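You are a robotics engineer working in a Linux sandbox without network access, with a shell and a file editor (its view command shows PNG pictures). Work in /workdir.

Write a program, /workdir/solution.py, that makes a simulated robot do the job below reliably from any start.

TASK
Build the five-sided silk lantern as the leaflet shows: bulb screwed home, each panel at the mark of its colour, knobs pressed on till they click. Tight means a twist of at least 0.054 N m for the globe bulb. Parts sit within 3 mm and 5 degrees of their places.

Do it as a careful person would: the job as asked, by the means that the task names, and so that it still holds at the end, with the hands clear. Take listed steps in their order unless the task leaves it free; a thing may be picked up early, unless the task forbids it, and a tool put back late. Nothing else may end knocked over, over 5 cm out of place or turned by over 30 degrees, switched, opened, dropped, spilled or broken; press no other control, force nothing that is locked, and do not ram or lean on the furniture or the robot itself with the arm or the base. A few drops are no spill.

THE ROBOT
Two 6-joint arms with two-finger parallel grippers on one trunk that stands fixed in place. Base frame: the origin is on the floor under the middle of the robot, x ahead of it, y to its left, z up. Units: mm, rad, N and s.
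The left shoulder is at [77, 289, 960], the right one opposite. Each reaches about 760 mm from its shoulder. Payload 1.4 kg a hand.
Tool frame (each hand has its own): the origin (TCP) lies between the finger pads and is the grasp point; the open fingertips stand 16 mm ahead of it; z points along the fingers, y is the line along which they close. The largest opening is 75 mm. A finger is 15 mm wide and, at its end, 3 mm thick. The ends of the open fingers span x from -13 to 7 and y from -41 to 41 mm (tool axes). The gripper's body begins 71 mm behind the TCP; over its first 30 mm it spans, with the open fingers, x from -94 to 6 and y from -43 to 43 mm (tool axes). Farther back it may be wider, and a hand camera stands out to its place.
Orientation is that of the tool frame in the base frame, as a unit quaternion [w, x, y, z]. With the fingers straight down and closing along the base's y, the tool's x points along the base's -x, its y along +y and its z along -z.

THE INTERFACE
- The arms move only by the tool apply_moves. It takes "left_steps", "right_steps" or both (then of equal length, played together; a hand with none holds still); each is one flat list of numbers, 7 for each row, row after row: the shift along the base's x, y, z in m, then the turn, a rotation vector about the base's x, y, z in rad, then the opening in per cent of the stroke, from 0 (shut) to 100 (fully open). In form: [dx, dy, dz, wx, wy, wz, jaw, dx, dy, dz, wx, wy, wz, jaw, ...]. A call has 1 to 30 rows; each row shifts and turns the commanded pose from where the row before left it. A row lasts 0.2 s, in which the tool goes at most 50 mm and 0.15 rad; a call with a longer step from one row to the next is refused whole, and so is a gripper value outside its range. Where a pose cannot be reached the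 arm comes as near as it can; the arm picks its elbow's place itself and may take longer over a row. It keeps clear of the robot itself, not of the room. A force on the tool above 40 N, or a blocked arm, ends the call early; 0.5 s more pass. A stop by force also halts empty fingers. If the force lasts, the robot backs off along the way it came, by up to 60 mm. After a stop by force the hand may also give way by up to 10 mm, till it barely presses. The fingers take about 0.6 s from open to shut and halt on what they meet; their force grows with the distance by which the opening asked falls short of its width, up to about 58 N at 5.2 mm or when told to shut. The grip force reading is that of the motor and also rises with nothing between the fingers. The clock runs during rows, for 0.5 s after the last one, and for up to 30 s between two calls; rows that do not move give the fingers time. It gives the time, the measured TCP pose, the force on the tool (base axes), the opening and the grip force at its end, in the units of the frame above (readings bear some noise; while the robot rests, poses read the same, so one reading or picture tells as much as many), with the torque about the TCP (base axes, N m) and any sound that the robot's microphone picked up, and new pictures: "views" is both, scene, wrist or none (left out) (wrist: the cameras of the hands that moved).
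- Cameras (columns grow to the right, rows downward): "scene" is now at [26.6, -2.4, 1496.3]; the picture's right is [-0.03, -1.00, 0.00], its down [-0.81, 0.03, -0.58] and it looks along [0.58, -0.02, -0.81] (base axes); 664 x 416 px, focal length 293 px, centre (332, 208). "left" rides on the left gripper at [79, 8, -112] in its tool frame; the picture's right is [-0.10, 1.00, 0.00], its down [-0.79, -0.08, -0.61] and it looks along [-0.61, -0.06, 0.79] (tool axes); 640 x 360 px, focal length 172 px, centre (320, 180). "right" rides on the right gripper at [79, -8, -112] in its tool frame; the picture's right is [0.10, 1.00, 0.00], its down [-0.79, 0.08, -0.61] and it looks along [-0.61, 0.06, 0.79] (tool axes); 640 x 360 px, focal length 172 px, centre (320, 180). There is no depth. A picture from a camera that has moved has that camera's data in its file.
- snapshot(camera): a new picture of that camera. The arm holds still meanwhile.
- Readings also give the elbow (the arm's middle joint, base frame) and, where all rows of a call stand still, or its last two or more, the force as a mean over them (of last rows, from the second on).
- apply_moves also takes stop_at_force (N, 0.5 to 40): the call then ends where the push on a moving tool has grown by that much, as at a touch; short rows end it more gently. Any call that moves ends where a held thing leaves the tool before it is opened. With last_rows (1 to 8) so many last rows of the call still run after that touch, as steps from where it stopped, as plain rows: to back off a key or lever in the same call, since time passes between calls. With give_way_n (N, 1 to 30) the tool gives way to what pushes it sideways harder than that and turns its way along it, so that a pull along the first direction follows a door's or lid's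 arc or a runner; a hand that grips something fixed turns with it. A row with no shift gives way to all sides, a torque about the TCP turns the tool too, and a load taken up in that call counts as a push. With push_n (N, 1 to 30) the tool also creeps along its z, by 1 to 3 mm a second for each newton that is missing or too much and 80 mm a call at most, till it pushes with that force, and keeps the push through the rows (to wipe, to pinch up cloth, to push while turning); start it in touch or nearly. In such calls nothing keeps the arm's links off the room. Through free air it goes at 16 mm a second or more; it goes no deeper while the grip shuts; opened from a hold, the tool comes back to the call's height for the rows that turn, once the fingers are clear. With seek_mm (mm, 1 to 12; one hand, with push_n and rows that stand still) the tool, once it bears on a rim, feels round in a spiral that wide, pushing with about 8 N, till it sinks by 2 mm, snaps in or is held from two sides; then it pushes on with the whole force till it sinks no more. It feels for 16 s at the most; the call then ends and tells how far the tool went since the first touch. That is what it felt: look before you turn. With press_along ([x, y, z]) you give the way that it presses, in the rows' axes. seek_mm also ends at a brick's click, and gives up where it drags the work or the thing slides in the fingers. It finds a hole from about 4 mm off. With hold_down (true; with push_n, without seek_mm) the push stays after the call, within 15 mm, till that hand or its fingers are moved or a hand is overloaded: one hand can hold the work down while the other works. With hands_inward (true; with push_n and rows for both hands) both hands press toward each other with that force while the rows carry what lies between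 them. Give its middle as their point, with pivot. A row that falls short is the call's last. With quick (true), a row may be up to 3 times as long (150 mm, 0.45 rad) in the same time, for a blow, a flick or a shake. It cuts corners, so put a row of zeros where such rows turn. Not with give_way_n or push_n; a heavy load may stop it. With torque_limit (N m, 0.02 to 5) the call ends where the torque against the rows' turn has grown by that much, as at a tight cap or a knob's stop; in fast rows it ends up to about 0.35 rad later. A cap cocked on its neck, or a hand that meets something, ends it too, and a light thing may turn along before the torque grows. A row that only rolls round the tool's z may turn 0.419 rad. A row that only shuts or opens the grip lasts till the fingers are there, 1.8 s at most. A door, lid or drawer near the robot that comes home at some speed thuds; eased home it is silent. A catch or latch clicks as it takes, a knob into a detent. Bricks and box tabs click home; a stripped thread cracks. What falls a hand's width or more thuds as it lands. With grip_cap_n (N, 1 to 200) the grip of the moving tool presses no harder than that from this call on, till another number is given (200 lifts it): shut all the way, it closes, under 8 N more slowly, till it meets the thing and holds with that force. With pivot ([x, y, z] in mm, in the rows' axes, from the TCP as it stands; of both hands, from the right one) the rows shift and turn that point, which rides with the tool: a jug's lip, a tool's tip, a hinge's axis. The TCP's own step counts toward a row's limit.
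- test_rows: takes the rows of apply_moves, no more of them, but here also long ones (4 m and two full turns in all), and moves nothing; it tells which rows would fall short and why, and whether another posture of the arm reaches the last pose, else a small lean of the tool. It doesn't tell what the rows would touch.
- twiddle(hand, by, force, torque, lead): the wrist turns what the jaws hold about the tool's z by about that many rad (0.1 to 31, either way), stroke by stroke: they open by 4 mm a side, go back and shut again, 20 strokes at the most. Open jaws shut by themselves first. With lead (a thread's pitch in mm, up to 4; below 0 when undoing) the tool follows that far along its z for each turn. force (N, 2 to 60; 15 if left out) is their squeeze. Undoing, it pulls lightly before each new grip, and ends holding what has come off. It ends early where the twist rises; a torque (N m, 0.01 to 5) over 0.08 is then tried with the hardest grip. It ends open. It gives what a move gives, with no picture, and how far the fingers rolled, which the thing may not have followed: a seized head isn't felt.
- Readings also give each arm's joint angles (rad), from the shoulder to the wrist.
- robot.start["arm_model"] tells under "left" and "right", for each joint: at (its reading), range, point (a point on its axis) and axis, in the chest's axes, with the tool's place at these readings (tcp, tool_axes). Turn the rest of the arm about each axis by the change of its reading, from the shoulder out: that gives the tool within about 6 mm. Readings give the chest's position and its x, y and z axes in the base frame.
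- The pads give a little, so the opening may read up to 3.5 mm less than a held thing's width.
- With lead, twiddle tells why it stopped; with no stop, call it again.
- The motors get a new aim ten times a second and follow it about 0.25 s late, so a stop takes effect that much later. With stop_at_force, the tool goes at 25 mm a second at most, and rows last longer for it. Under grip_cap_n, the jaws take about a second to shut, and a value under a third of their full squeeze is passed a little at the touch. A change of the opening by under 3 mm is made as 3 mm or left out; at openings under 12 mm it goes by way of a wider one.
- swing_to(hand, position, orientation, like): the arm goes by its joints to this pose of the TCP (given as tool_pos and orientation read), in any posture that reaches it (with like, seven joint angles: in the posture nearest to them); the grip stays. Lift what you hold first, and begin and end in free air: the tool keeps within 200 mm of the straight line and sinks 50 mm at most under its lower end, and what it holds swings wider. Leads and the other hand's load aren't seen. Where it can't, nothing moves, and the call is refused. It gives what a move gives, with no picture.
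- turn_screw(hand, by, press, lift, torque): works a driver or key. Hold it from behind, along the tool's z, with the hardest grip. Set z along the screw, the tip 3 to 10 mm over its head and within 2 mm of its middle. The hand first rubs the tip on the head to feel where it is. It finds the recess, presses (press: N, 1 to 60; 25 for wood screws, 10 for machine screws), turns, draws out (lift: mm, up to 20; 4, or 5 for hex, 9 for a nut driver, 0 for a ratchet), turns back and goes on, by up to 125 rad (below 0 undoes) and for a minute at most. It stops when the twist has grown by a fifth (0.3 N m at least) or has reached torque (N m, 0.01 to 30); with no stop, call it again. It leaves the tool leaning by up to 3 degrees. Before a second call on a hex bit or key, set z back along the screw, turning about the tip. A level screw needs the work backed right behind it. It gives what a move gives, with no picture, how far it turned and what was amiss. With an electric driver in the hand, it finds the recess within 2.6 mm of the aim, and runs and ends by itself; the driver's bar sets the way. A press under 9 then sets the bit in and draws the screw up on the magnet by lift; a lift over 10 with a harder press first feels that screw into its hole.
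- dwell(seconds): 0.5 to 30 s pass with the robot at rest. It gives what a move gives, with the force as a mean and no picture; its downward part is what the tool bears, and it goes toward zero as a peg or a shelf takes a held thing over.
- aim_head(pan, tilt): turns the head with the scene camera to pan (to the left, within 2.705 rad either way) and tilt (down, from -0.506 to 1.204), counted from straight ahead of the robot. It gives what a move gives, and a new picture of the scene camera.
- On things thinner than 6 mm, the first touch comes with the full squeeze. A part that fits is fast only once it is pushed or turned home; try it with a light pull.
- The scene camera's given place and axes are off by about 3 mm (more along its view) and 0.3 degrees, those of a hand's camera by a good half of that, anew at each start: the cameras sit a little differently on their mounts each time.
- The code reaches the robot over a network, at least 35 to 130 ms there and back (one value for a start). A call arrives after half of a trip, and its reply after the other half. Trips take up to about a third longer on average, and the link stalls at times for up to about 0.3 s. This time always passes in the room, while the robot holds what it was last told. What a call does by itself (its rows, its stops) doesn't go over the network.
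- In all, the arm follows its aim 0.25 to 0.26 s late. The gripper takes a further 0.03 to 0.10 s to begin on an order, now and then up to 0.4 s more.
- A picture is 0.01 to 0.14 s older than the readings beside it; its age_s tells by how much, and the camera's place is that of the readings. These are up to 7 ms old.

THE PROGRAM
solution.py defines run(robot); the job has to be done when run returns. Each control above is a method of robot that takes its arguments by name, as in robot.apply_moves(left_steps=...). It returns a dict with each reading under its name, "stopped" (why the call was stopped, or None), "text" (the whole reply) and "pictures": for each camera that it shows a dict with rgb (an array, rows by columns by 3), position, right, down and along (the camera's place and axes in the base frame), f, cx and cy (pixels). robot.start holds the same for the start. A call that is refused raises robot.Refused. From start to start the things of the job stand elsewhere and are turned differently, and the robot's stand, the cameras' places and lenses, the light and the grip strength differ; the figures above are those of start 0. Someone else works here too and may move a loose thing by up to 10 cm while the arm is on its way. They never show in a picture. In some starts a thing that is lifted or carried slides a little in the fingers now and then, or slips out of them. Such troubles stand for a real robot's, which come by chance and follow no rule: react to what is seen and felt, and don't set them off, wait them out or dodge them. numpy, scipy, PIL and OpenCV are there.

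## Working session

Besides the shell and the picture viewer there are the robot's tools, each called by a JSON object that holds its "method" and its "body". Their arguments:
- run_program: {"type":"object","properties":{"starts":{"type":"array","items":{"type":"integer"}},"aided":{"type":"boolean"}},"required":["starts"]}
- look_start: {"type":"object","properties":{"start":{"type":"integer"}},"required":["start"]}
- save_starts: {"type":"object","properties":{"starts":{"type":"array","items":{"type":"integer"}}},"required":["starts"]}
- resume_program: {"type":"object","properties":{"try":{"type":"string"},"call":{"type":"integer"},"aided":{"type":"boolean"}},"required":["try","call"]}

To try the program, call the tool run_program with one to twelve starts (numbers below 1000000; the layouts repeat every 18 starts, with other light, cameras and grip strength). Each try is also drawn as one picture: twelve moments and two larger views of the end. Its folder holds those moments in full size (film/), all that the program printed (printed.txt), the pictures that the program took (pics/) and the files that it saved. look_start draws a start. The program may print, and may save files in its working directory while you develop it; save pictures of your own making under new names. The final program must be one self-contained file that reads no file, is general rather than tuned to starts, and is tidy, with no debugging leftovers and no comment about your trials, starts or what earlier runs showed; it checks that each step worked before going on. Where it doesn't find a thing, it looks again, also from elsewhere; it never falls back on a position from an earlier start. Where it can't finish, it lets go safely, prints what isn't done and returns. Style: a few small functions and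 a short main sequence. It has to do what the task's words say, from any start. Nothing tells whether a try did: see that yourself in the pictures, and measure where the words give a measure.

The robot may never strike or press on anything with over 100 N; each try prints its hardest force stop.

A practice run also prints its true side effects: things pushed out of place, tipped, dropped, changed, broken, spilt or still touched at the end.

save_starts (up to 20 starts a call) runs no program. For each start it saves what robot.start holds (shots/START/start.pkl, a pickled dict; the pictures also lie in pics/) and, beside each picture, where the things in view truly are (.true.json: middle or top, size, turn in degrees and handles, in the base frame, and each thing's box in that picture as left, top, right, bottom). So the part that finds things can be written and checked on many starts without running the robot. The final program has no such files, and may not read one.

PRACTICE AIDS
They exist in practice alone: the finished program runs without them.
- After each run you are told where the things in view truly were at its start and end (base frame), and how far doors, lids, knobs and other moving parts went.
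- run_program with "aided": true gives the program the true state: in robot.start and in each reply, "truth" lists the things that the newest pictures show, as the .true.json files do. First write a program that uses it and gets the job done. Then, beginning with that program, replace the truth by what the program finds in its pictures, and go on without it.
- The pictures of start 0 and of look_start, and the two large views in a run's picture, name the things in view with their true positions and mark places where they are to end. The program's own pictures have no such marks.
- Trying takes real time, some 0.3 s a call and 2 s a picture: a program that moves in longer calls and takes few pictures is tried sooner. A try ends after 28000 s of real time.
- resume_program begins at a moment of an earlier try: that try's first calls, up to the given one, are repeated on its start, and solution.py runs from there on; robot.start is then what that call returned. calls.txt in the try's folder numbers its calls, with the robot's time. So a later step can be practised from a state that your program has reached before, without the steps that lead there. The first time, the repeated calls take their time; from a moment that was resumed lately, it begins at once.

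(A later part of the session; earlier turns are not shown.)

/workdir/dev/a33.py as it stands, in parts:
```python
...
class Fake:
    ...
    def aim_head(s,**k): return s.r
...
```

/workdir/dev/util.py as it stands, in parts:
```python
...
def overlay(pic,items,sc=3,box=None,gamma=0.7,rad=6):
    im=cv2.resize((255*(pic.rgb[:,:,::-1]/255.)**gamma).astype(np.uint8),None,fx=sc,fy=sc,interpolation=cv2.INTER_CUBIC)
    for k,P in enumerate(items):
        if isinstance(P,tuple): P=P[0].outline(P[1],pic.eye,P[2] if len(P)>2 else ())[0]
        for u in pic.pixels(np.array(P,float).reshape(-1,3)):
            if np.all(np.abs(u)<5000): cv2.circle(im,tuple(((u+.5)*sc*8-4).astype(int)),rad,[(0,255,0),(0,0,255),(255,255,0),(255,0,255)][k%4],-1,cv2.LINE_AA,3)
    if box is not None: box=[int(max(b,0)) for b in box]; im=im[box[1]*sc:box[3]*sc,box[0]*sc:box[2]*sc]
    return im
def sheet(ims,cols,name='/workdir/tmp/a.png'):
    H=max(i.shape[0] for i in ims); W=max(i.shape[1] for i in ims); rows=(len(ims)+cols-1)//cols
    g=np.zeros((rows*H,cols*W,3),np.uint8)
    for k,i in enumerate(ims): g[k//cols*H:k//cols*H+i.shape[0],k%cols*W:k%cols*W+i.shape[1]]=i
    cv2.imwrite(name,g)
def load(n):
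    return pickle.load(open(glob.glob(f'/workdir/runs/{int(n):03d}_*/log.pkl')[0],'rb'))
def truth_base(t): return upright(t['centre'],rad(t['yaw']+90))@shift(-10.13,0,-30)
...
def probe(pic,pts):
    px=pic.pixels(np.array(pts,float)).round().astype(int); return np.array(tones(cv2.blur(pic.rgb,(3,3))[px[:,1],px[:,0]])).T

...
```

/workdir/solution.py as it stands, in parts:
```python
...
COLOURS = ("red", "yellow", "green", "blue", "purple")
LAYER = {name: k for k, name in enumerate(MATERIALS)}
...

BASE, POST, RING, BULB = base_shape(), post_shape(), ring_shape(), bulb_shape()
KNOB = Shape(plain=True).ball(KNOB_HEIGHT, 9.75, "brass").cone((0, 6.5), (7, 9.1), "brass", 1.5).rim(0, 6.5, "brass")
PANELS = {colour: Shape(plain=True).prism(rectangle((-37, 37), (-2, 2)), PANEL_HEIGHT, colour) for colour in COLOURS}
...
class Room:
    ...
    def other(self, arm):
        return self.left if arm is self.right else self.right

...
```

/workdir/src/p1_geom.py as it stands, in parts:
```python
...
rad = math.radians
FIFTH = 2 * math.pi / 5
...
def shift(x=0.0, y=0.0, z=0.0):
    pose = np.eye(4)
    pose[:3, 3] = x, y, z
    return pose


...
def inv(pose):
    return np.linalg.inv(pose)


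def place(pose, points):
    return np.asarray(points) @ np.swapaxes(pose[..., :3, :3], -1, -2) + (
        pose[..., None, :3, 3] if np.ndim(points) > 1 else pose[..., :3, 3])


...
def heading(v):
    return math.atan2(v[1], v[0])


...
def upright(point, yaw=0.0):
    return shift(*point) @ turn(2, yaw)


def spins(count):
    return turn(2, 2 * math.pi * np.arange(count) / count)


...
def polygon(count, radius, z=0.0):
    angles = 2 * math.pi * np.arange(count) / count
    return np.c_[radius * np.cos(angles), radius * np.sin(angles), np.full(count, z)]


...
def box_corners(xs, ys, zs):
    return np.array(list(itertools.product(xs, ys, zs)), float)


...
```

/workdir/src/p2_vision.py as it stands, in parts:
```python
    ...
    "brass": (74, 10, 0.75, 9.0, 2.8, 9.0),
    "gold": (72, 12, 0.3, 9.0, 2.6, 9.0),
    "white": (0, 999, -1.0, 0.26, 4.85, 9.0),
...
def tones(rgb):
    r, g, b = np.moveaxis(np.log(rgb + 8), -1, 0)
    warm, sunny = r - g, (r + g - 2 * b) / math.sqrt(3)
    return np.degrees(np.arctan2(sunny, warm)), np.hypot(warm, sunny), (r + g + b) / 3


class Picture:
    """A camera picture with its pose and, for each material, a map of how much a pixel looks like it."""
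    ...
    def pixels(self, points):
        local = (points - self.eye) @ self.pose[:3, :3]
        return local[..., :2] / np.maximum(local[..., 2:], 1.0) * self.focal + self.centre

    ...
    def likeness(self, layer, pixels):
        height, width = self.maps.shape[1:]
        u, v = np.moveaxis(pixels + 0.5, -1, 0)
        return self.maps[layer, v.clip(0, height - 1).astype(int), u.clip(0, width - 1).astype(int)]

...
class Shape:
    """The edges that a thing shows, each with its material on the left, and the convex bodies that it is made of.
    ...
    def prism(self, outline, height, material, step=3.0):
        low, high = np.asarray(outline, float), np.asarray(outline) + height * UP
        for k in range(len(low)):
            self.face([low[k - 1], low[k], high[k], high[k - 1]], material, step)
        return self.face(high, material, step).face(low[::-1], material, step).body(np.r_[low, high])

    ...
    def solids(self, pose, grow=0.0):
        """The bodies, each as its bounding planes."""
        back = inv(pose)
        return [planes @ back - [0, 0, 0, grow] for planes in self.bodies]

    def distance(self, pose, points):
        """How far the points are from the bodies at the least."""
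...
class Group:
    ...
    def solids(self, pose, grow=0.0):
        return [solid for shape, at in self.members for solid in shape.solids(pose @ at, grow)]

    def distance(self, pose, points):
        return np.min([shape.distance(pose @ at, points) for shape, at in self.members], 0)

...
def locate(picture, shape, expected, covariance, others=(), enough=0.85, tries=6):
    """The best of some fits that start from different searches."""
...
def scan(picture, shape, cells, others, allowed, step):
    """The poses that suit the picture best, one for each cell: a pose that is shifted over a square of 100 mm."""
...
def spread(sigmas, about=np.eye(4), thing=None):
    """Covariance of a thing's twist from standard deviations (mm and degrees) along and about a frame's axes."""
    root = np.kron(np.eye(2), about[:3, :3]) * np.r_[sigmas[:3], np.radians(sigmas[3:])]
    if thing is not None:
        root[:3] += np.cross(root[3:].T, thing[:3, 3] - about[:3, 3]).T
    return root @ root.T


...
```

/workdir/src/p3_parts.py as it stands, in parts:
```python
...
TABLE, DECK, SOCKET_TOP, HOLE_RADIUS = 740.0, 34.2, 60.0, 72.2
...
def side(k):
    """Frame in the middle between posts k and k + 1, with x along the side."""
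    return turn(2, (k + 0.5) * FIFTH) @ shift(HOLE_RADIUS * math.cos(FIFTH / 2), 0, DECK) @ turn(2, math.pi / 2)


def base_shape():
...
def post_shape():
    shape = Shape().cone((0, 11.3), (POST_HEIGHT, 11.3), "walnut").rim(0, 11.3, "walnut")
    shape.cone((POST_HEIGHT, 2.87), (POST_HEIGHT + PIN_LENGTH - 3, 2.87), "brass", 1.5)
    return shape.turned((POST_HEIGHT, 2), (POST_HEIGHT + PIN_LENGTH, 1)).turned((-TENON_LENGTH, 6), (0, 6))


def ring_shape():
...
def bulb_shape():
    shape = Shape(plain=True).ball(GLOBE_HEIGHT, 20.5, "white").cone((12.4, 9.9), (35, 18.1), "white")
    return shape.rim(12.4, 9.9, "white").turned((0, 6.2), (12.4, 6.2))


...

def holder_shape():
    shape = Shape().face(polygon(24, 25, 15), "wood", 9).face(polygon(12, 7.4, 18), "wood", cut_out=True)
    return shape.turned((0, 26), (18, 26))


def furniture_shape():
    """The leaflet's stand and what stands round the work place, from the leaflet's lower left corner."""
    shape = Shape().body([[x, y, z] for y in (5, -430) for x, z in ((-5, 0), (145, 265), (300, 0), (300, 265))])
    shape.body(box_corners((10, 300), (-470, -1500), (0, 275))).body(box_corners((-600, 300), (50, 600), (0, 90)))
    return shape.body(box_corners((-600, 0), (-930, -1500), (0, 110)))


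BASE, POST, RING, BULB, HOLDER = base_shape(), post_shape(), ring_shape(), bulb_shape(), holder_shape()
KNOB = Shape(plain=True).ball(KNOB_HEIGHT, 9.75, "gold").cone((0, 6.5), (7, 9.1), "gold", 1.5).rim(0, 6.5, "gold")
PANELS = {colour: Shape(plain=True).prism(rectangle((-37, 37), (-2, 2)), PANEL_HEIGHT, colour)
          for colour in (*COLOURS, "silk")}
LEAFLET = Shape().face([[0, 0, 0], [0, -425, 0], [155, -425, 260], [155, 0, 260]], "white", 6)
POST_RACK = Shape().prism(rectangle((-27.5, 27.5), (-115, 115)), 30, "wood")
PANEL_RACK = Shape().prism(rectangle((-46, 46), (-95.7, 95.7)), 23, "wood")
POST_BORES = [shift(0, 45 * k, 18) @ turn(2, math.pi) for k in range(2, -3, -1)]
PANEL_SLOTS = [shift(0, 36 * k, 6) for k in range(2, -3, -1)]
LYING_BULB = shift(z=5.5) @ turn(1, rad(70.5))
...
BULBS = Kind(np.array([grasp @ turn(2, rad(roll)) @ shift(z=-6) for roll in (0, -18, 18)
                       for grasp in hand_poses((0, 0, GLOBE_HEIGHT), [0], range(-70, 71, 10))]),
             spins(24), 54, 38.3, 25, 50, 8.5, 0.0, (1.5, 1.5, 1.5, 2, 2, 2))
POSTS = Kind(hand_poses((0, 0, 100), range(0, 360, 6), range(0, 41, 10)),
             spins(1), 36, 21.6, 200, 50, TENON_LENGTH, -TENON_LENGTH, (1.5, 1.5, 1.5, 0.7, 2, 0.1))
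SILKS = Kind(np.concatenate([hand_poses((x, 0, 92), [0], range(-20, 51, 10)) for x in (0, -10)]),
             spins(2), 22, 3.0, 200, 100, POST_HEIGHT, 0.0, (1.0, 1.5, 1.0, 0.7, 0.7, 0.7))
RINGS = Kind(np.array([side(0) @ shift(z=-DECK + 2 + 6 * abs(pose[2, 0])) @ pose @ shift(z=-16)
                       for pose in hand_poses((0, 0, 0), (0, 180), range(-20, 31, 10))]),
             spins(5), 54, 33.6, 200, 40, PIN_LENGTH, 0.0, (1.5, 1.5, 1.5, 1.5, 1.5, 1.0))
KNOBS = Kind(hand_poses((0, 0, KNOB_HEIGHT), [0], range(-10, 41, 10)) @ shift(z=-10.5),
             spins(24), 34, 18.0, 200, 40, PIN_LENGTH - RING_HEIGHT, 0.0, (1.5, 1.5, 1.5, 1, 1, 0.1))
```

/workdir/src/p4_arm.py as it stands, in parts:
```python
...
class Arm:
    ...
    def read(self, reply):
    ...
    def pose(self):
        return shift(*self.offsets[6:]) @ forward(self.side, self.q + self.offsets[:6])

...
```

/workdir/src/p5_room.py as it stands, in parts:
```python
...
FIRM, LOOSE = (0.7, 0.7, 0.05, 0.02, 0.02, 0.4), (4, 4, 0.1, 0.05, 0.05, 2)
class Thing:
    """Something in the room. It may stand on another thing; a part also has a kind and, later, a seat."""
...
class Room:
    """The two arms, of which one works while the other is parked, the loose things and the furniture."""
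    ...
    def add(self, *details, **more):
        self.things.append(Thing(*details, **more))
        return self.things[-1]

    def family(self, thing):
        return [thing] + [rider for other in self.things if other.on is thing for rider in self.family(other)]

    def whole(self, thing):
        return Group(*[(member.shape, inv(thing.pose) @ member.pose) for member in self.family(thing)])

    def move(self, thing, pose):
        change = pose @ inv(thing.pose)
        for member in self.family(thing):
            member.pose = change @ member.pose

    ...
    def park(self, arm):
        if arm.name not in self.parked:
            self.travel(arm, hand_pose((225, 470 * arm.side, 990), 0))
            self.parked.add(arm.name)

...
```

View /workdir/tmp/a9.png

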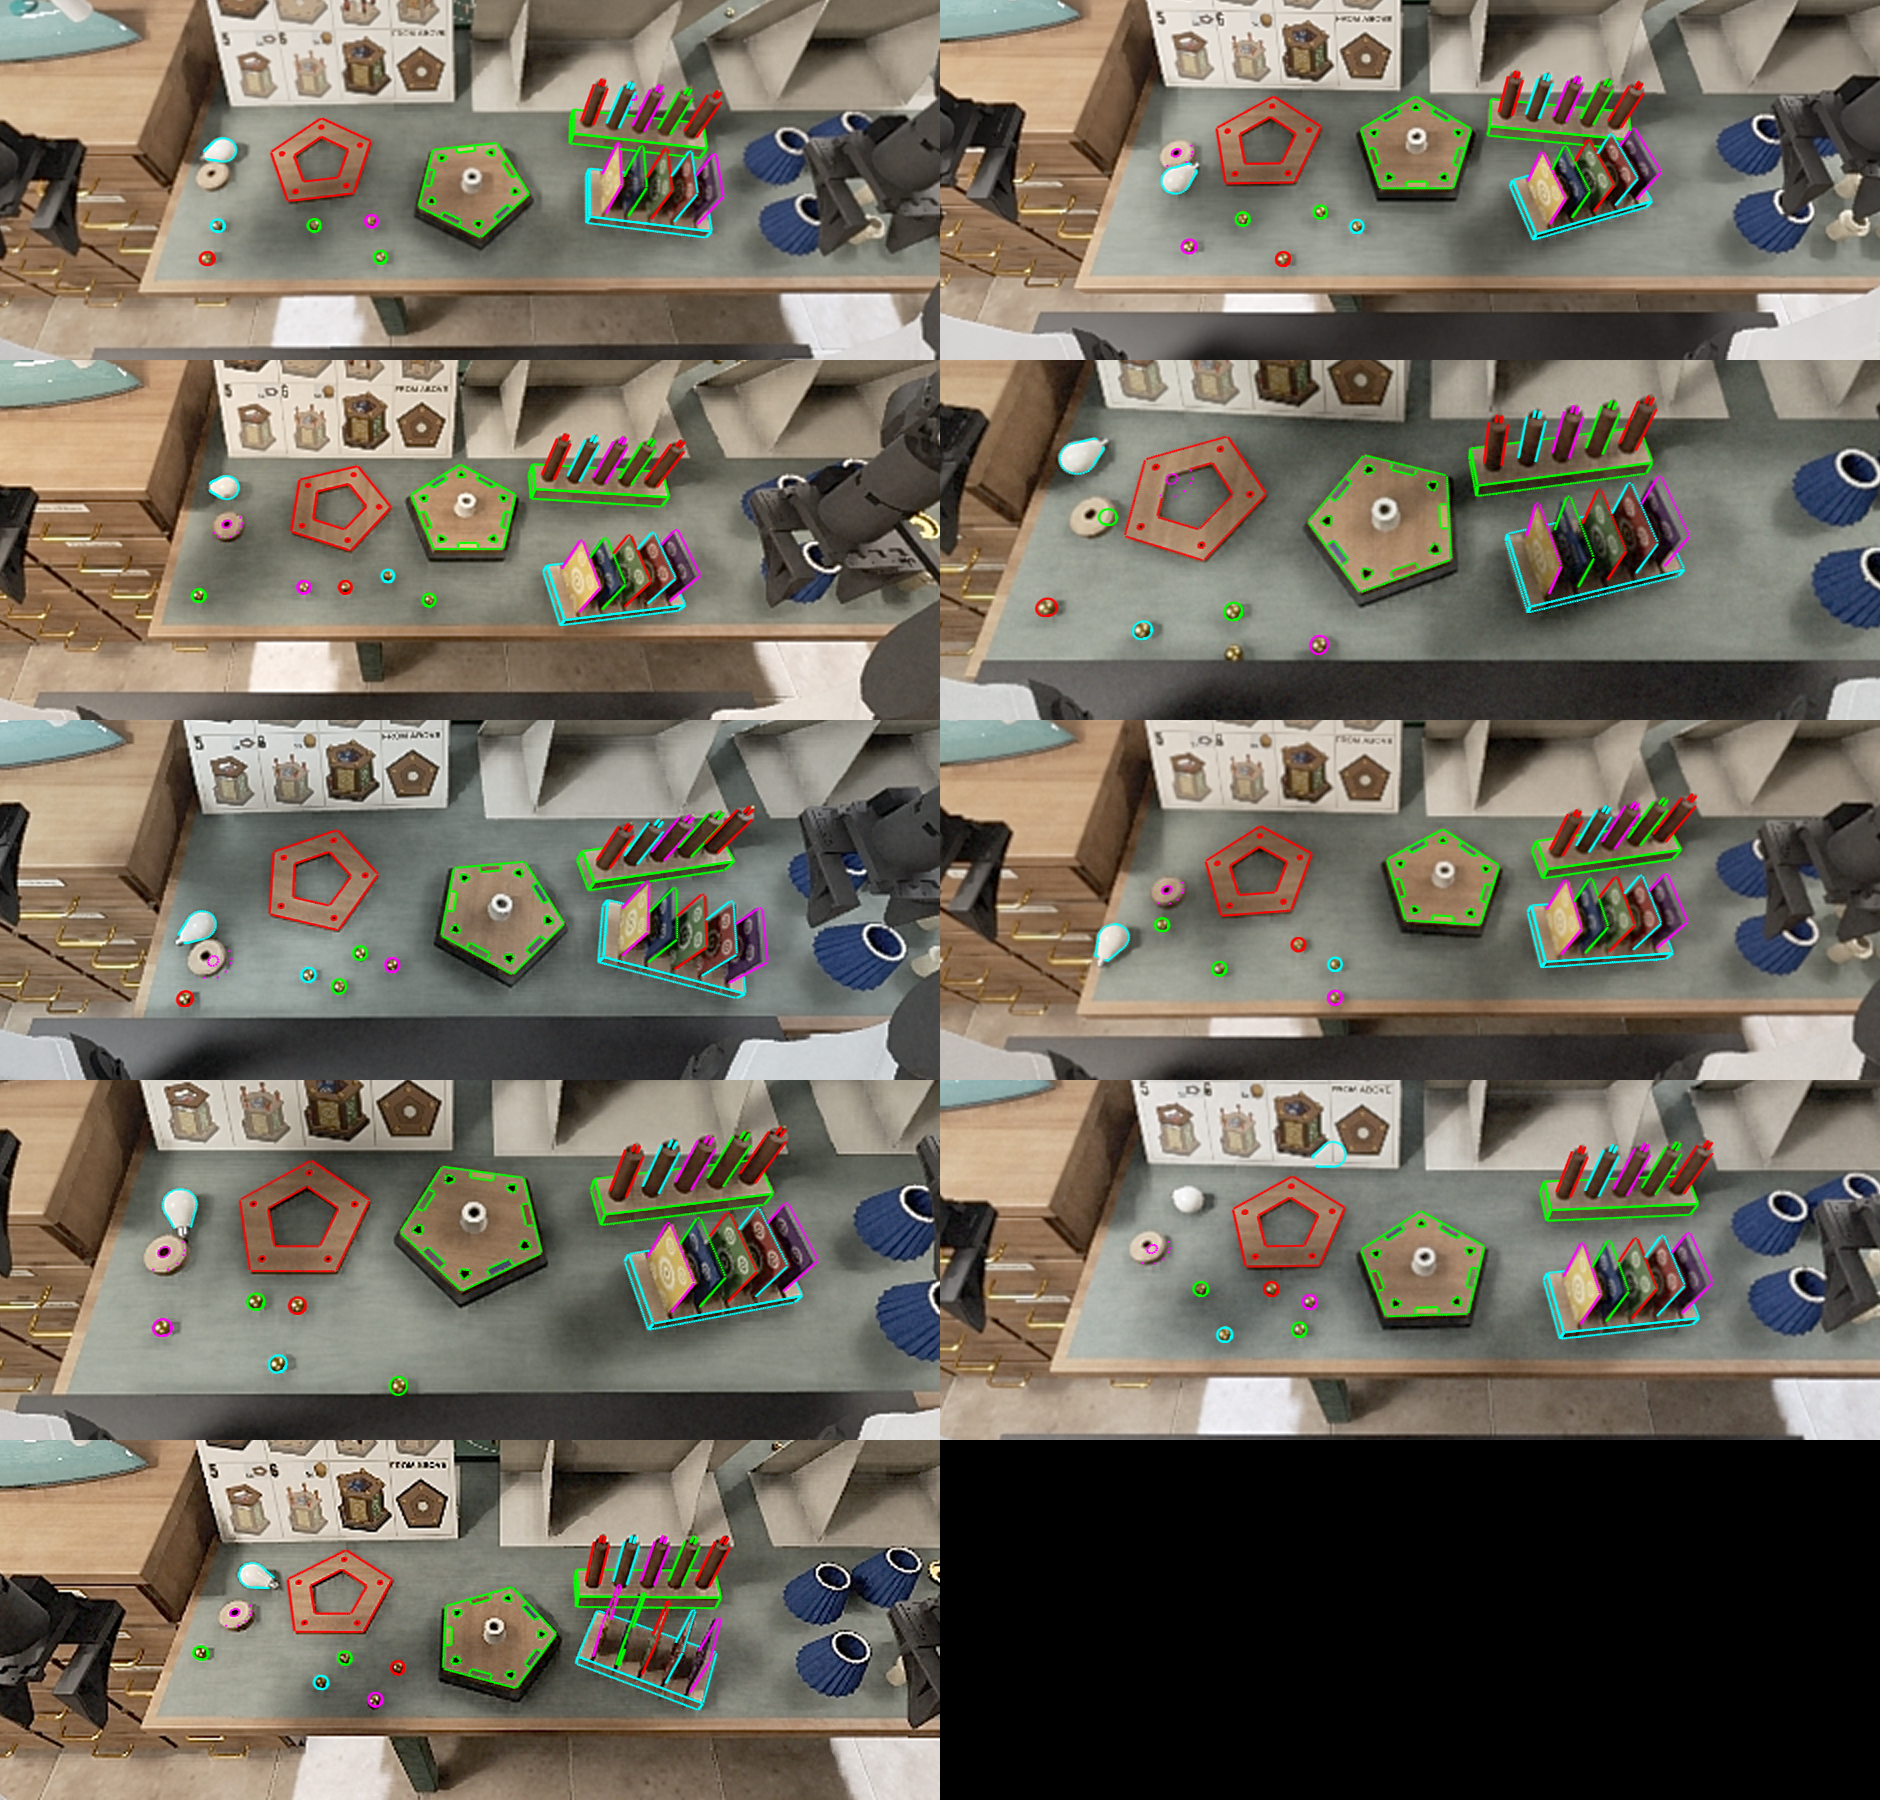

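```bash
cd /workdir; cat > src/p6_survey.py <<'E'
# ---------------------------------------------------------------- finding the parts

AWAY = upright((5000, 0, TABLE))


def stock(room):
    """Enter all the things of the job, as yet far away."""
    room.base = room.add("base", BASE, AWAY, FIRM)
    room.ring = room.add("ring", RING, AWAY, kind=RINGS)
    rack = room.add("panel rack", PANEL_RACK, AWAY)
    room.panels = [room.add("panel", PANELS["silk"], AWAY @ slot, (3, 1, 0.3, 3, 0.2, 1), SILKS, rack) for slot in PANEL_SLOTS]
    rack = room.add("post rack", POST_RACK, AWAY)
    room.posts = [room.add("post", POST, AWAY @ bore, (1, 1, 0.3, 2, 2, 0.1), POSTS, rack) for bore in POST_BORES]
    room.bulb = room.add("bulb", BULB, AWAY @ LYING_BULB, (5, 5, 0.2, 0.1, 0.5, 8), BULBS)
    room.holder = room.add("holder", HOLDER, AWAY)
    room.knobs = [room.add("knob", KNOB, AWAY, kind=KNOBS) for _ in range(5)]


def missing(room):
    return [thing for thing in room.things if thing.on is None and thing.pose[0, 3] > 2000]


def head_picture(room, pan=0.0, tilt=1.0):
    for arm in room.arms:
        room.park(arm)
    return Picture(room.robot.aim_head(pan=pan, tilt=tilt)["pictures"]["scene"])


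def best_fit(picture, shape, poses, others=()):
    fits = [locate(picture, shape, pose, spread((5, 5, 0.1, 0.05, 0.05, 4)), others, 0.7, 2) for pose in poses]
    return max(fits, key=lambda fit: fit.share * fit.count ** 0.3)


def find_leaflet(room, picture):
    cells = [upright((x, y, TABLE), rad(yaw)) for x in range(350, 900, 100) for y in range(50, 750, 100)
             for yaw in range(-18, 19, 6)]
    room.leaflet = best_fit(picture, LEAFLET, scan(picture, LEAFLET, cells, (), lambda points: points[:, 0] > 0, 10)[:4]).pose
    room.furniture.append(Thing("furniture", furniture_shape(), room.leaflet))


def spot(room, picture, thing, hand=()):
    """Search the work place in front of the leaflet for a thing, apart from those that are known."""
    def allowed(poses):
        middles = poses + (place(thing.pose, np.mean(thing.shape.corners, 0)) - thing.pose[:3, 3]) * [1, 1, 0]
        middles[:, 2] = TABLE + 12
        x, y, _ = place(inv(room.leaflet), middles).T
        gaps = [other.shape.distance(other.pose, middles) for other in room.things]
        return np.min([*gaps, -10 - x, 380 + x, 30 - y], 0) > 8

    rest = shift(*-thing.pose[:2, 3]) @ thing.pose
    yaws = range(0, 360, 12) if rest[2, 2] < 0.9 else [0] if thing.shape in (KNOB, HOLDER) else range(-35, 36, 7)
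    cells = [upright(place(room.leaflet, (x, y, -TABLE)), rad(yaw)) @ rest
             for x in range(-50, -400, -100) for y in range(-10, -950, -100) for yaw in yaws]
    shape, others = room.whole(thing), [*hand, *room.solids(*room.family(thing))]
    step = 4 if np.ptp(thing.shape.corners) < 100 else 8
    fit = best_fit(picture, shape, scan(picture, shape, cells, others, allowed, step)[:6], others)
    if fit.share > thing.clear:
        room.move(thing, fit.pose)
    return fit


def match_colours(picture, patches):
    """The colour of each of five patches of points, each colour once."""
    votes = [[picture.likeness(LAYER[colour], picture.pixels(patch)).mean() for colour in COLOURS] for patch in patches]
    return [COLOURS[k] for k in linear_sum_assignment(votes, maximize=True)[1]]


def survey(room):
    picture = head_picture(room)
    find_leaflet(room, picture)
    stock(room)
    for thing in missing(room):
        thing.clear = 0.0
        spot(room, picture, thing)
    colours = match_colours(picture, [place(panel.pose, box_corners(range(-30, 31, 6), [0], (96, 100, 104))) for panel in room.panels])
    for panel, colour in zip(room.panels, colours):
        panel.name, panel.shape = colour + " panel", PANELS[colour]
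    room.marks = match_colours(picture, [place(room.base.pose @ side(k), box_corners(range(-12, 13, 4), (-14, -12, -10), [0])) for k in range(5)])
E
cd dev; cat > a35.py <<'E'
from a33 import *
H={9:(470,400),12:(385,445),13:(260,275),16:(470,360),4:None}
for s in (4,9,12,13,16,0,1,6):
    L=pickle.load(open(f'/workdir/runs/021_start{s}/log.pkl','rb')); r=next(r for r in L if r['call']=='aim_head'); p=Picture(r['pictures']['scene'])
    b=[t for t in r['truth'] if 'globe' in t['name']][0]['centre']
    pts=box_corners(np.arange(-110,110,3.)+b[0],np.arange(-40,40,3.)+b[1],[755]); ring=polygon(12,17)
    sc=[p.likeness(LAYER['gold'],p.pixels(c+ring)).mean()-p.likeness(LAYER['gold'],p.pixels(c+ring*2.1)).mean() for c in pts]; c=pts[np.argmax(sc)]
    t=probe(p,c+ring); print(s,c,max(sc),t.mean(0),t.min(0),t.max(0))
E
python a35.py
```

```text
4 [548. 430. 755.] 0.62222874 [67.75  0.38  4.79] [64.69  0.28  4.36] [73.51  0.63  5.25]
9 [461. 405. 755.] 0.67407674 [65.26  0.39  4.79] [63.1   0.32  4.2 ] [67.15  0.5   5.2 ]
12 [358. 434. 755.] 0.7048966 [66.79  0.35  4.95] [64.56  0.28  4.62] [68.98  0.42  5.19]
13 [258. 275. 755.] 0.39486524 [69.34  0.27  4.68] [64.42  0.2   3.61] [76.43  0.46  5.2 ]
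16 [453. 372. 755.] 0.5988807 [65.56  0.34  4.69] [61.3   0.25  4.02] [68.03  0.45  5.25]
0 [499. 332. 755.] 0.7106369 [66.5   0.39  4.77] [62.51  0.29  3.91] [70.35  0.56  5.2 ]
1 [356. 282. 755.] 0.6836243 [61.52  0.44  4.75] [60.65  0.42  4.64] [62.48  0.46  4.86]
6 [362. 282. 755.] 0.78278923 [63.63  0.47  4.61] [62.42  0.42  4.58] [64.77  0.5   4.66]
```

```bash
cd /workdir; python - <<'E'
p='src/p2_vision.py'; s=open(p).read()
s=s.replace('"gold": (72, 12, 0.3,','"gold": (71, 12, 0.23,')
open(p,'w').write(s)
p='src/p3_parts.py'; s=open(p).read()
a=s.index('def holder_shape'); b=s.index('def furniture_shape')
s=s[:a]+s[b:]
s=s.replace('BASE, POST, RING, BULB, HOLDER = base_shape(), post_shape(), ring_shape(), bulb_shape(), holder_shape()','BASE, POST, RING, BULB = base_shape(), post_shape(), ring_shape(), bulb_shape()\nHOLDER = Shape(plain=True).prism(polygon(20, 25), 15, "gold", 9)')
open(p,'w').write(s)
E
cd dev; cat > a33.py <<'E'
from util import *
import util
class Fake:
    Refused=Exception
    def __init__(s,f):
        s.L=pickle.load(open(f,'rb')); s.start=s.L[0]; s.r=next(r for r in s.L if r['call']=='aim_head')
    def aim_head(s,**k): return s.r
def fake_room(f):
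    room=Room(Fake(f)); room.parked={'left','right'}; return room
def saved_room(s):
    room=fake_room(f'/workdir/runs/021_start{s}/log.pkl'); d=pickle.load(open(f'/workdir/tmp/room{s}.pkl','rb')); room.leaflet=d['leaflet']; room.furniture.append(Thing("furniture", furniture_shape(), room.leaflet)); stock(room)
    for t,(n,P) in zip(room.things,d['things']):
        t.name,t.pose=n,P
        if n.endswith(' panel'): t.shape=PANELS[n.split()[0]]
    room.marks=d['marks']; return room
if __name__=='__main__':
  ims=[]; _bf=util.best_fit
  def bf(*a,**k):
    f=_bf(*a,**k); sh.append('%.2f'%(f.share)); return f
  util.best_fit=bf
  for s in map(int,sys.argv[2:]):
    room=fake_room(glob.glob(f'/workdir/runs/{int(sys.argv[1]):03d}_start{s}/log.pkl')[0]); t=time.time(); sh=[]; survey(room); T=room.robot.r['truth']
    pickle.dump(dict(leaflet=room.leaflet,things=[(t.name,t.pose) for t in room.things],marks=room.marks),open(f'/workdir/tmp/room{s}.pkl','wb'))
    out=[]
    for th in room.things:
        c={'base':[10.13,0,30],'ring':[0,0,5],'bulb':[0,0,32.5],'post':[0,0,58],'knob':[0,0,10]}.get(th.name,[0,0,55])
        key=th.name.split()[0] if 'rack' not in th.name else 'xx'; tt=[x for x in T if key in x['name'] and (key!='bulb' or 'globe' in x['name'])]
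        if tt and key not in('post','knob','ring'):
            d=min(np.linalg.norm(place(th.pose@r,np.array(c,float))[:2]-x['centre'][:2]) for x in tt for r in (spins(5) if key=='base' else spins(1))); out.append('%s%.0f'%(key[0:2],d))
    tb=truth_base([x for x in T if 'base' in x['name']][0]); k0=round((heading(tb[:3,0])-heading(room.base.pose[:3,0]))/FIFTH)
    print(s,' '.join(sh),'|',' '.join(out),''.join(room.marks[(k+k0)%5][0] for k in range(5)),'%.0fs'%(time.time()-t))
    p=Picture(room.robot.r['pictures']['scene']); c=p.pixels(place(room.leaflet,np.array([-180.,-200,0])))
    ims.append(overlay(p,[(th.shape,th.pose,room.solids(th)) for th in room.things],2,(c[0]-130,c[1]-70,c[0]+130,c[1]+90),rad=4))
  sheet(ims,3,'/workdir/tmp/a%s.png'%sys.argv[2])
E
export OMP_NUM_THREADS=1 OPENBLAS_NUM_THREADS=1; (python a33.py 21 0 1 2 3 4 5 6 7 8 > ../tmp/o1.txt 2>&1 &  python a33.py 21 9 10 11 12 13 14 15 16 17 > ../tmp/o2.txt 2>&1; wait); cat ../tmp/o1.txt ../tmp/o2.txt; python -c "
import cv2,numpy as np
cv2.imwrite('/workdir/tmp/a.png',np.vstack([cv2.imread('/workdir/tmp/a0.png'),cv2.imread('/workdir/tmp/a9.png')]))"
```

```text
0 0.99 0.91 0.95 0.51 0.82 0.88 0.96 1.00 0.98 0.98 0.95 0.93 | ba3 ye5 bl4 gr6 re6 pu5 bu2 brygp 41s
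1 0.88 0.90 0.97 0.54 0.88 0.72 0.57 1.00 0.93 0.96 0.98 0.69 | ba6 ye7 bl11 gr7 re7 pu11 bu3 brygp 42s
2 0.98 0.90 1.00 0.62 0.80 0.92 0.77 0.98 1.00 0.93 0.88 0.88 | ba6 ye7 bl5 gr7 re7 pu5 bu7 brygp 42s
3 0.97 0.84 0.93 0.67 0.82 1.00 0.70 0.95 0.92 0.95 0.93 0.91 | ba4 ye3 bl5 gr3 re2 pu3 bu5 prygb 43s
4 0.91 0.92 0.93 0.56 0.79 0.86 0.86 0.93 0.92 0.89 0.88 0.90 | ba1 ye2 bl6 gr2 re3 pu6 bu4 brygp 42s
5 0.53 0.91 1.00 0.58 0.75 0.98 0.54 0.95 0.96 0.84 0.84 0.78 | ba2 ye2 bl7 gr2 re3 pu7 bu8 brygp 44s
6 0.85 0.90 0.97 0.61 0.85 0.91 0.75 0.96 0.95 1.00 0.95 0.93 | ba2 ye5 bl5 gr6 re6 pu5 bu2 brygp 44s
7 0.85 0.91 0.95 0.50 0.86 0.94 0.88 0.97 0.96 0.96 0.93 0.91 | ba7 ye7 bl3 gr7 re7 pu3 bu4 brygp 44s
8 0.98 0.91 0.95 0.64 0.85 0.96 0.71 0.97 0.93 0.90 0.88 0.88 | ba2 ye4 bl3 gr4 re4 pu2 bu4 brygp 42s
9 0.93 0.91 0.93 0.55 0.79 1.00 0.73 1.00 0.95 0.92 0.89 0.86 | ba4 ye7 bl6 gr8 re8 pu7 bu5 prygb 42s
10 0.96 0.92 0.93 0.51 0.85 0.94 0.83 0.98 0.97 0.95 0.95 0.93 | ba3 ye4 bl1 gr4 re4 pu2 bu5 brygp 41s
11 0.98 0.86 0.88 0.62 0.86 0.94 0.71 0.95 0.92 0.92 0.91 0.89 | ba5 ye6 bl10 gr6 re7 pu9 bu5 brygp 39s
12 0.95 0.91 0.99 0.31 0.71 0.96 0.88 0.98 0.98 0.98 0.98 0.62 | ba7 ye6 bl3 gr5 re5 pu1 bu9 brygp 41s
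13 0.95 0.88 0.99 0.54 0.77 0.96 0.67 1.00 0.88 0.91 0.86 0.68 | ba3 ye3 bl7 gr2 re3 pu7 bu2 brygp 43s
14 0.57 0.87 0.97 0.58 0.83 0.91 0.70 1.00 0.88 0.90 0.89 0.85 | ba6 ye12 bl12 gr12 re13 pu13 bu13 brygp 43s
15 0.60 0.91 0.99 0.52 0.85 0.98 0.70 1.00 0.98 0.94 0.93 0.75 | ba8 ye10 bl11 gr10 re10 pu12 bu10 brygp 45s
16 0.99 0.87 0.97 0.55 0.82 1.00 0.79 1.00 0.98 0.95 0.95 0.89 | ba5 ye6 bl8 gr7 re7 pu8 bu6 prygb 44s
17 0.95 0.89 0.85 0.44 0.80 0.96 0.80 0.95 0.93 0.89 0.87 0.76 | ba1 ye2 bl3 gr2 re2 pu3 bu3 brygp 43s
```

View /workdir/tmp/a.png

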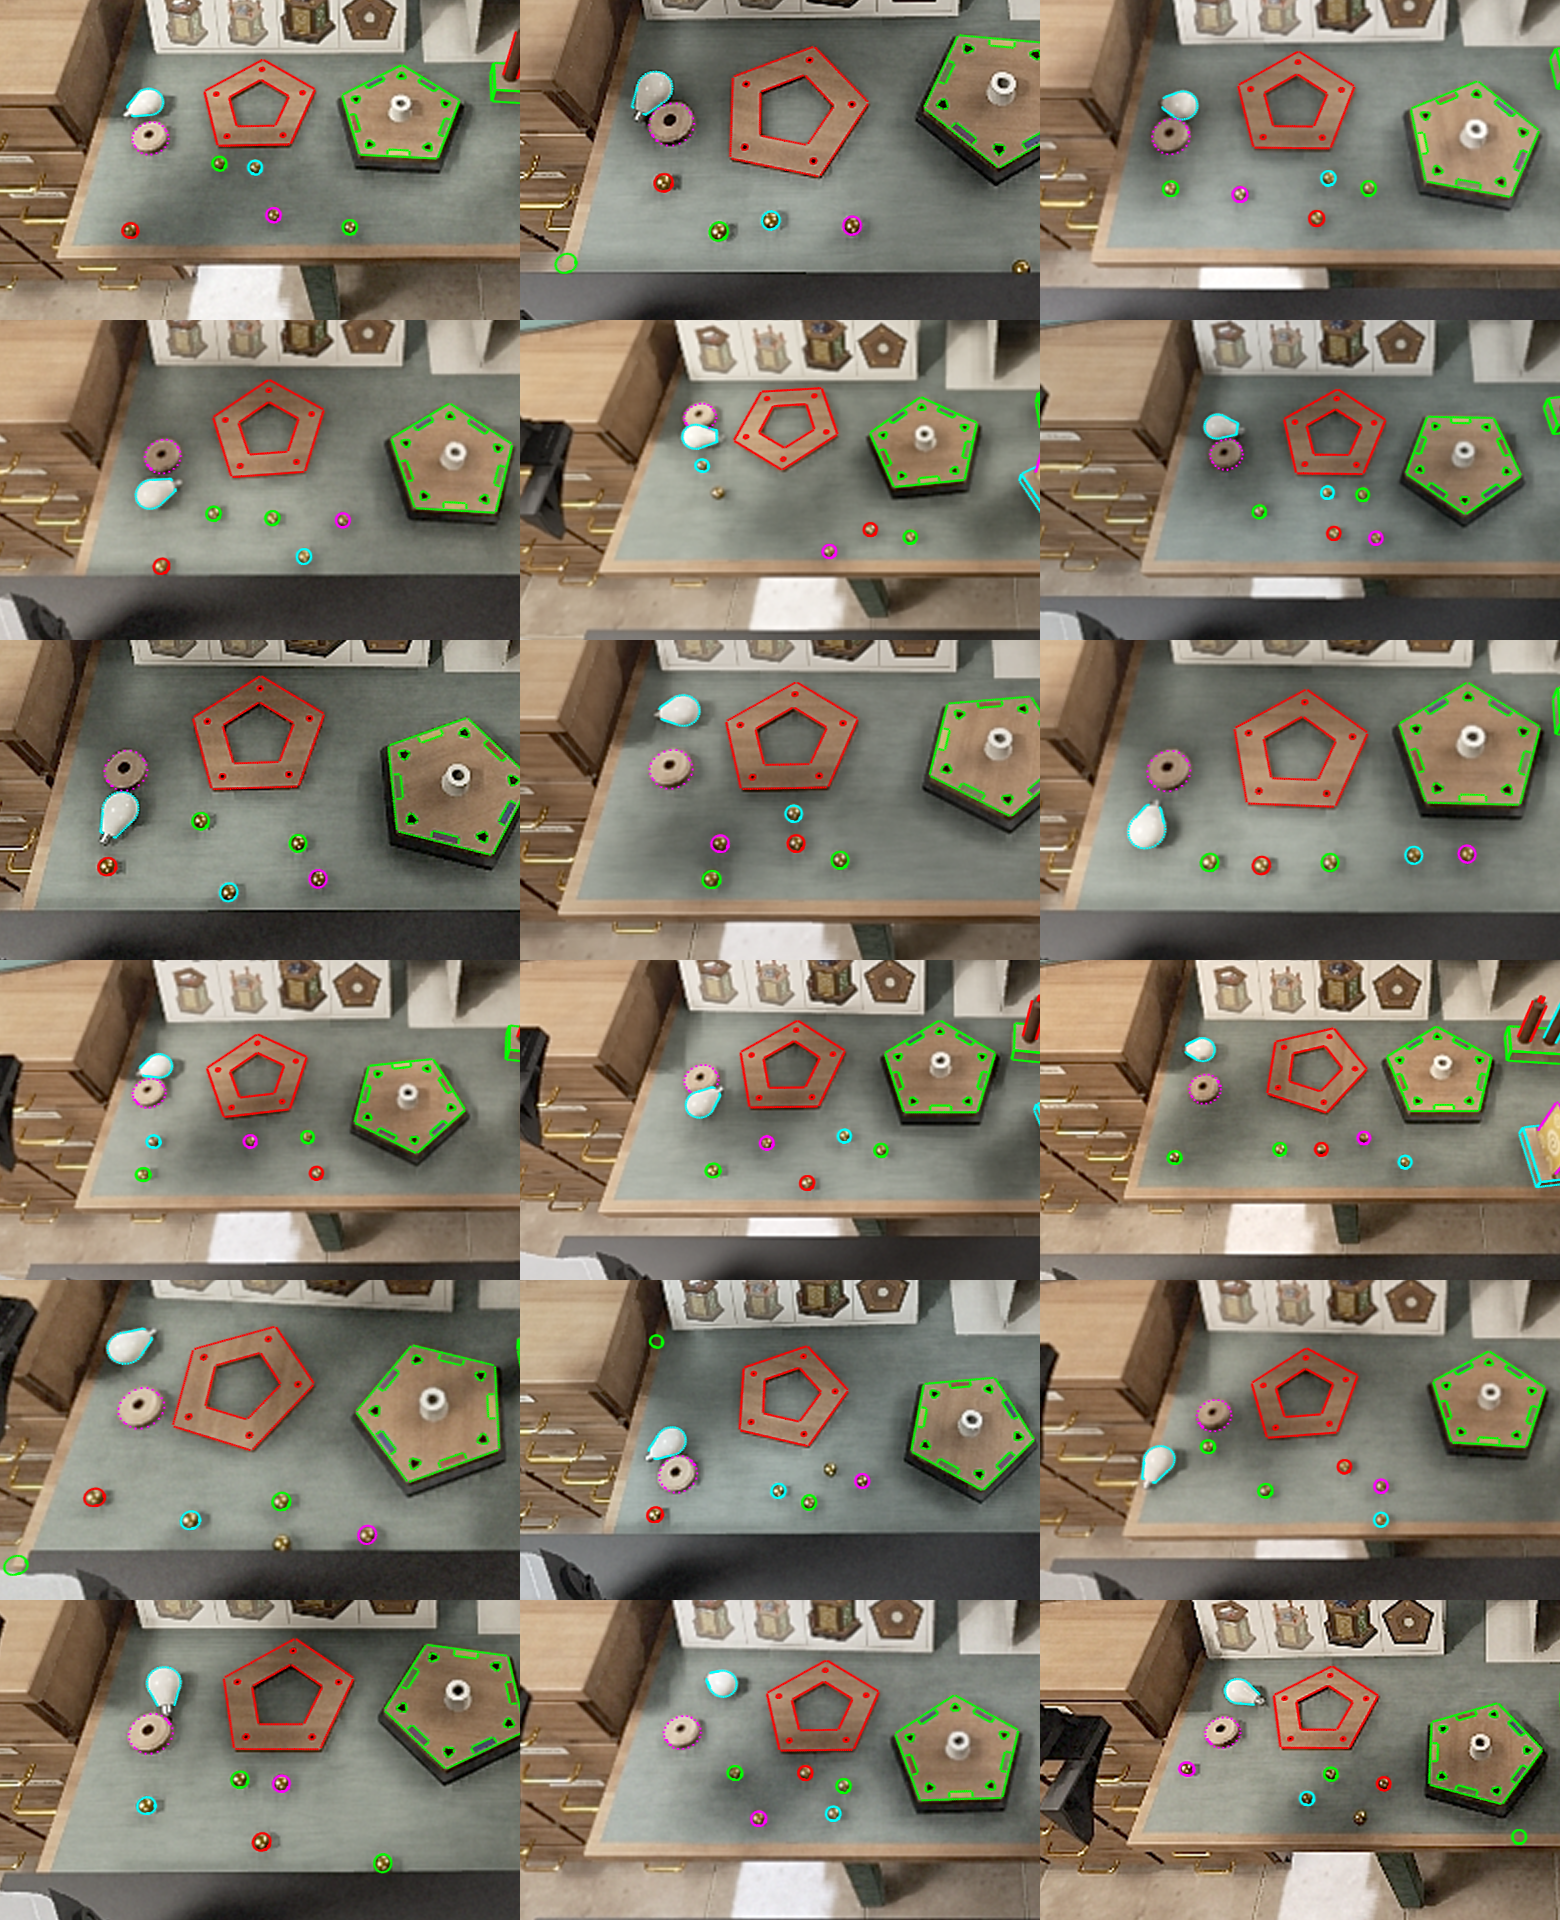

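```bash
cd /workdir/dev; cat > a36.py <<'E'
from a33 import *
ims=[]
for s in range(18):
    room=saved_room(s); p=Picture(room.robot.r['pictures']['scene']); T=room.robot.r['truth']
    tb=truth_base([x for x in T if 'base' in x['name']][0]); k0=round((heading(tb[:3,0])-heading(room.base.pose[:3,0]))/FIFTH)
    pt=[place(room.base.pose @ side(k+k0), box_corners(range(-12, 13, 4), (-13, -12, -11), [0])) for k in range(5)]
    def tone(P):
        px=p.pixels(P).round().astype(int); return np.array(tones(p.rgb[px[:,1],px[:,0]].mean(0)))
    pan=[tone(place(q.pose, box_corners(range(-30, 31, 6), [0], (96, 100, 104)))) for q in room.panels]
    print(s,' '.join('%4.0f/%.2f'%(tone(P)[0]%360,tone(P)[1]) for P in pt),'|',' '.join('%4.0f/%.2f'%(t[0]%360,t[1]) for t in pan))
    c=p.pixels(room.base.pose[:3,3]+[0,0,30])
    if s in(3,9,16,0): ims.append(overlay(p,[],4,(c[0]-45,c[1]-45,c[0]+45,c[1]+45)))
sheet(ims,4)
E
python a36.py
```

```text
0  287/0.28   46/1.02   76/0.71   98/0.49  360/0.36 |   79/0.70   99/0.06  112/0.37   42/0.78  355/0.04
1  256/0.62   40/1.05   77/0.82  107/0.48  330/0.44 |   80/0.75  248/0.52  116/0.37   40/0.83  320/0.40
2  284/0.33   44/0.88   77/0.73   97/0.43  339/0.37 |   79/0.70  250/0.43  118/0.35   39/0.87  314/0.14
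3  299/0.26   47/1.09   75/0.84   93/0.53   10/0.40 |   78/0.78  246/0.33  108/0.42   42/0.89  344/0.20
4  322/0.20   48/1.04   74/0.78   88/0.53   11/0.36 |   79/0.75  241/0.22  110/0.40   42/0.84  355/0.28
5  279/0.39   46/0.89   76/0.64   95/0.46  348/0.38 |   80/0.69  248/0.48  122/0.32   40/0.71  310/0.29
6  255/0.60   43/1.08   77/0.86  106/0.51  332/0.44 |   80/0.82  248/0.39  114/0.43   42/0.94  355/0.12
7  277/0.36   44/0.96   78/0.78   98/0.47  339/0.41 |   79/0.75  248/0.38  112/0.41   40/0.86  348/0.26
8  279/0.37   43/1.06   76/0.87  100/0.48  348/0.39 |   78/0.72  247/0.34  113/0.37   41/0.90  327/0.25
9  310/0.26   47/0.96   75/0.68   86/0.53   13/0.44 |   77/0.71   68/0.04  106/0.38   42/0.83   21/0.07
10  298/0.27   46/1.09   72/0.76   93/0.51    2/0.40 |   78/0.73  250/0.31  110/0.38   40/0.80  336/0.15
11  333/0.21   49/1.09   75/0.77   89/0.59   21/0.48 |   77/0.79  231/0.10  102/0.46   43/0.92    3/0.20
12  268/0.42   44/0.97   77/0.86   96/0.54  344/0.40 |   76/0.97   72/0.16  116/0.47   40/1.04  102/0.09
13  267/0.47   42/0.89   77/0.76  108/0.44  325/0.41 |   81/0.65  243/0.22  126/0.32   39/0.69  299/0.20
14  322/0.21   48/1.08   74/0.84   89/0.54   15/0.39 |   78/0.76  250/0.18  107/0.40   42/0.85  356/0.14
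15  267/0.48   43/1.10   75/0.88  101/0.53  339/0.42 |   79/0.79  245/0.32  111/0.38   43/0.78  328/0.30
16  284/0.33   44/1.03   75/0.80   99/0.45  349/0.38 |   80/0.67  244/0.20  116/0.33   39/0.82  314/0.10
17  275/0.38   45/1.11   73/0.90   94/0.56  354/0.46 |   68/0.72   66/0.15  105/0.30   43/0.66   63/0.18
```

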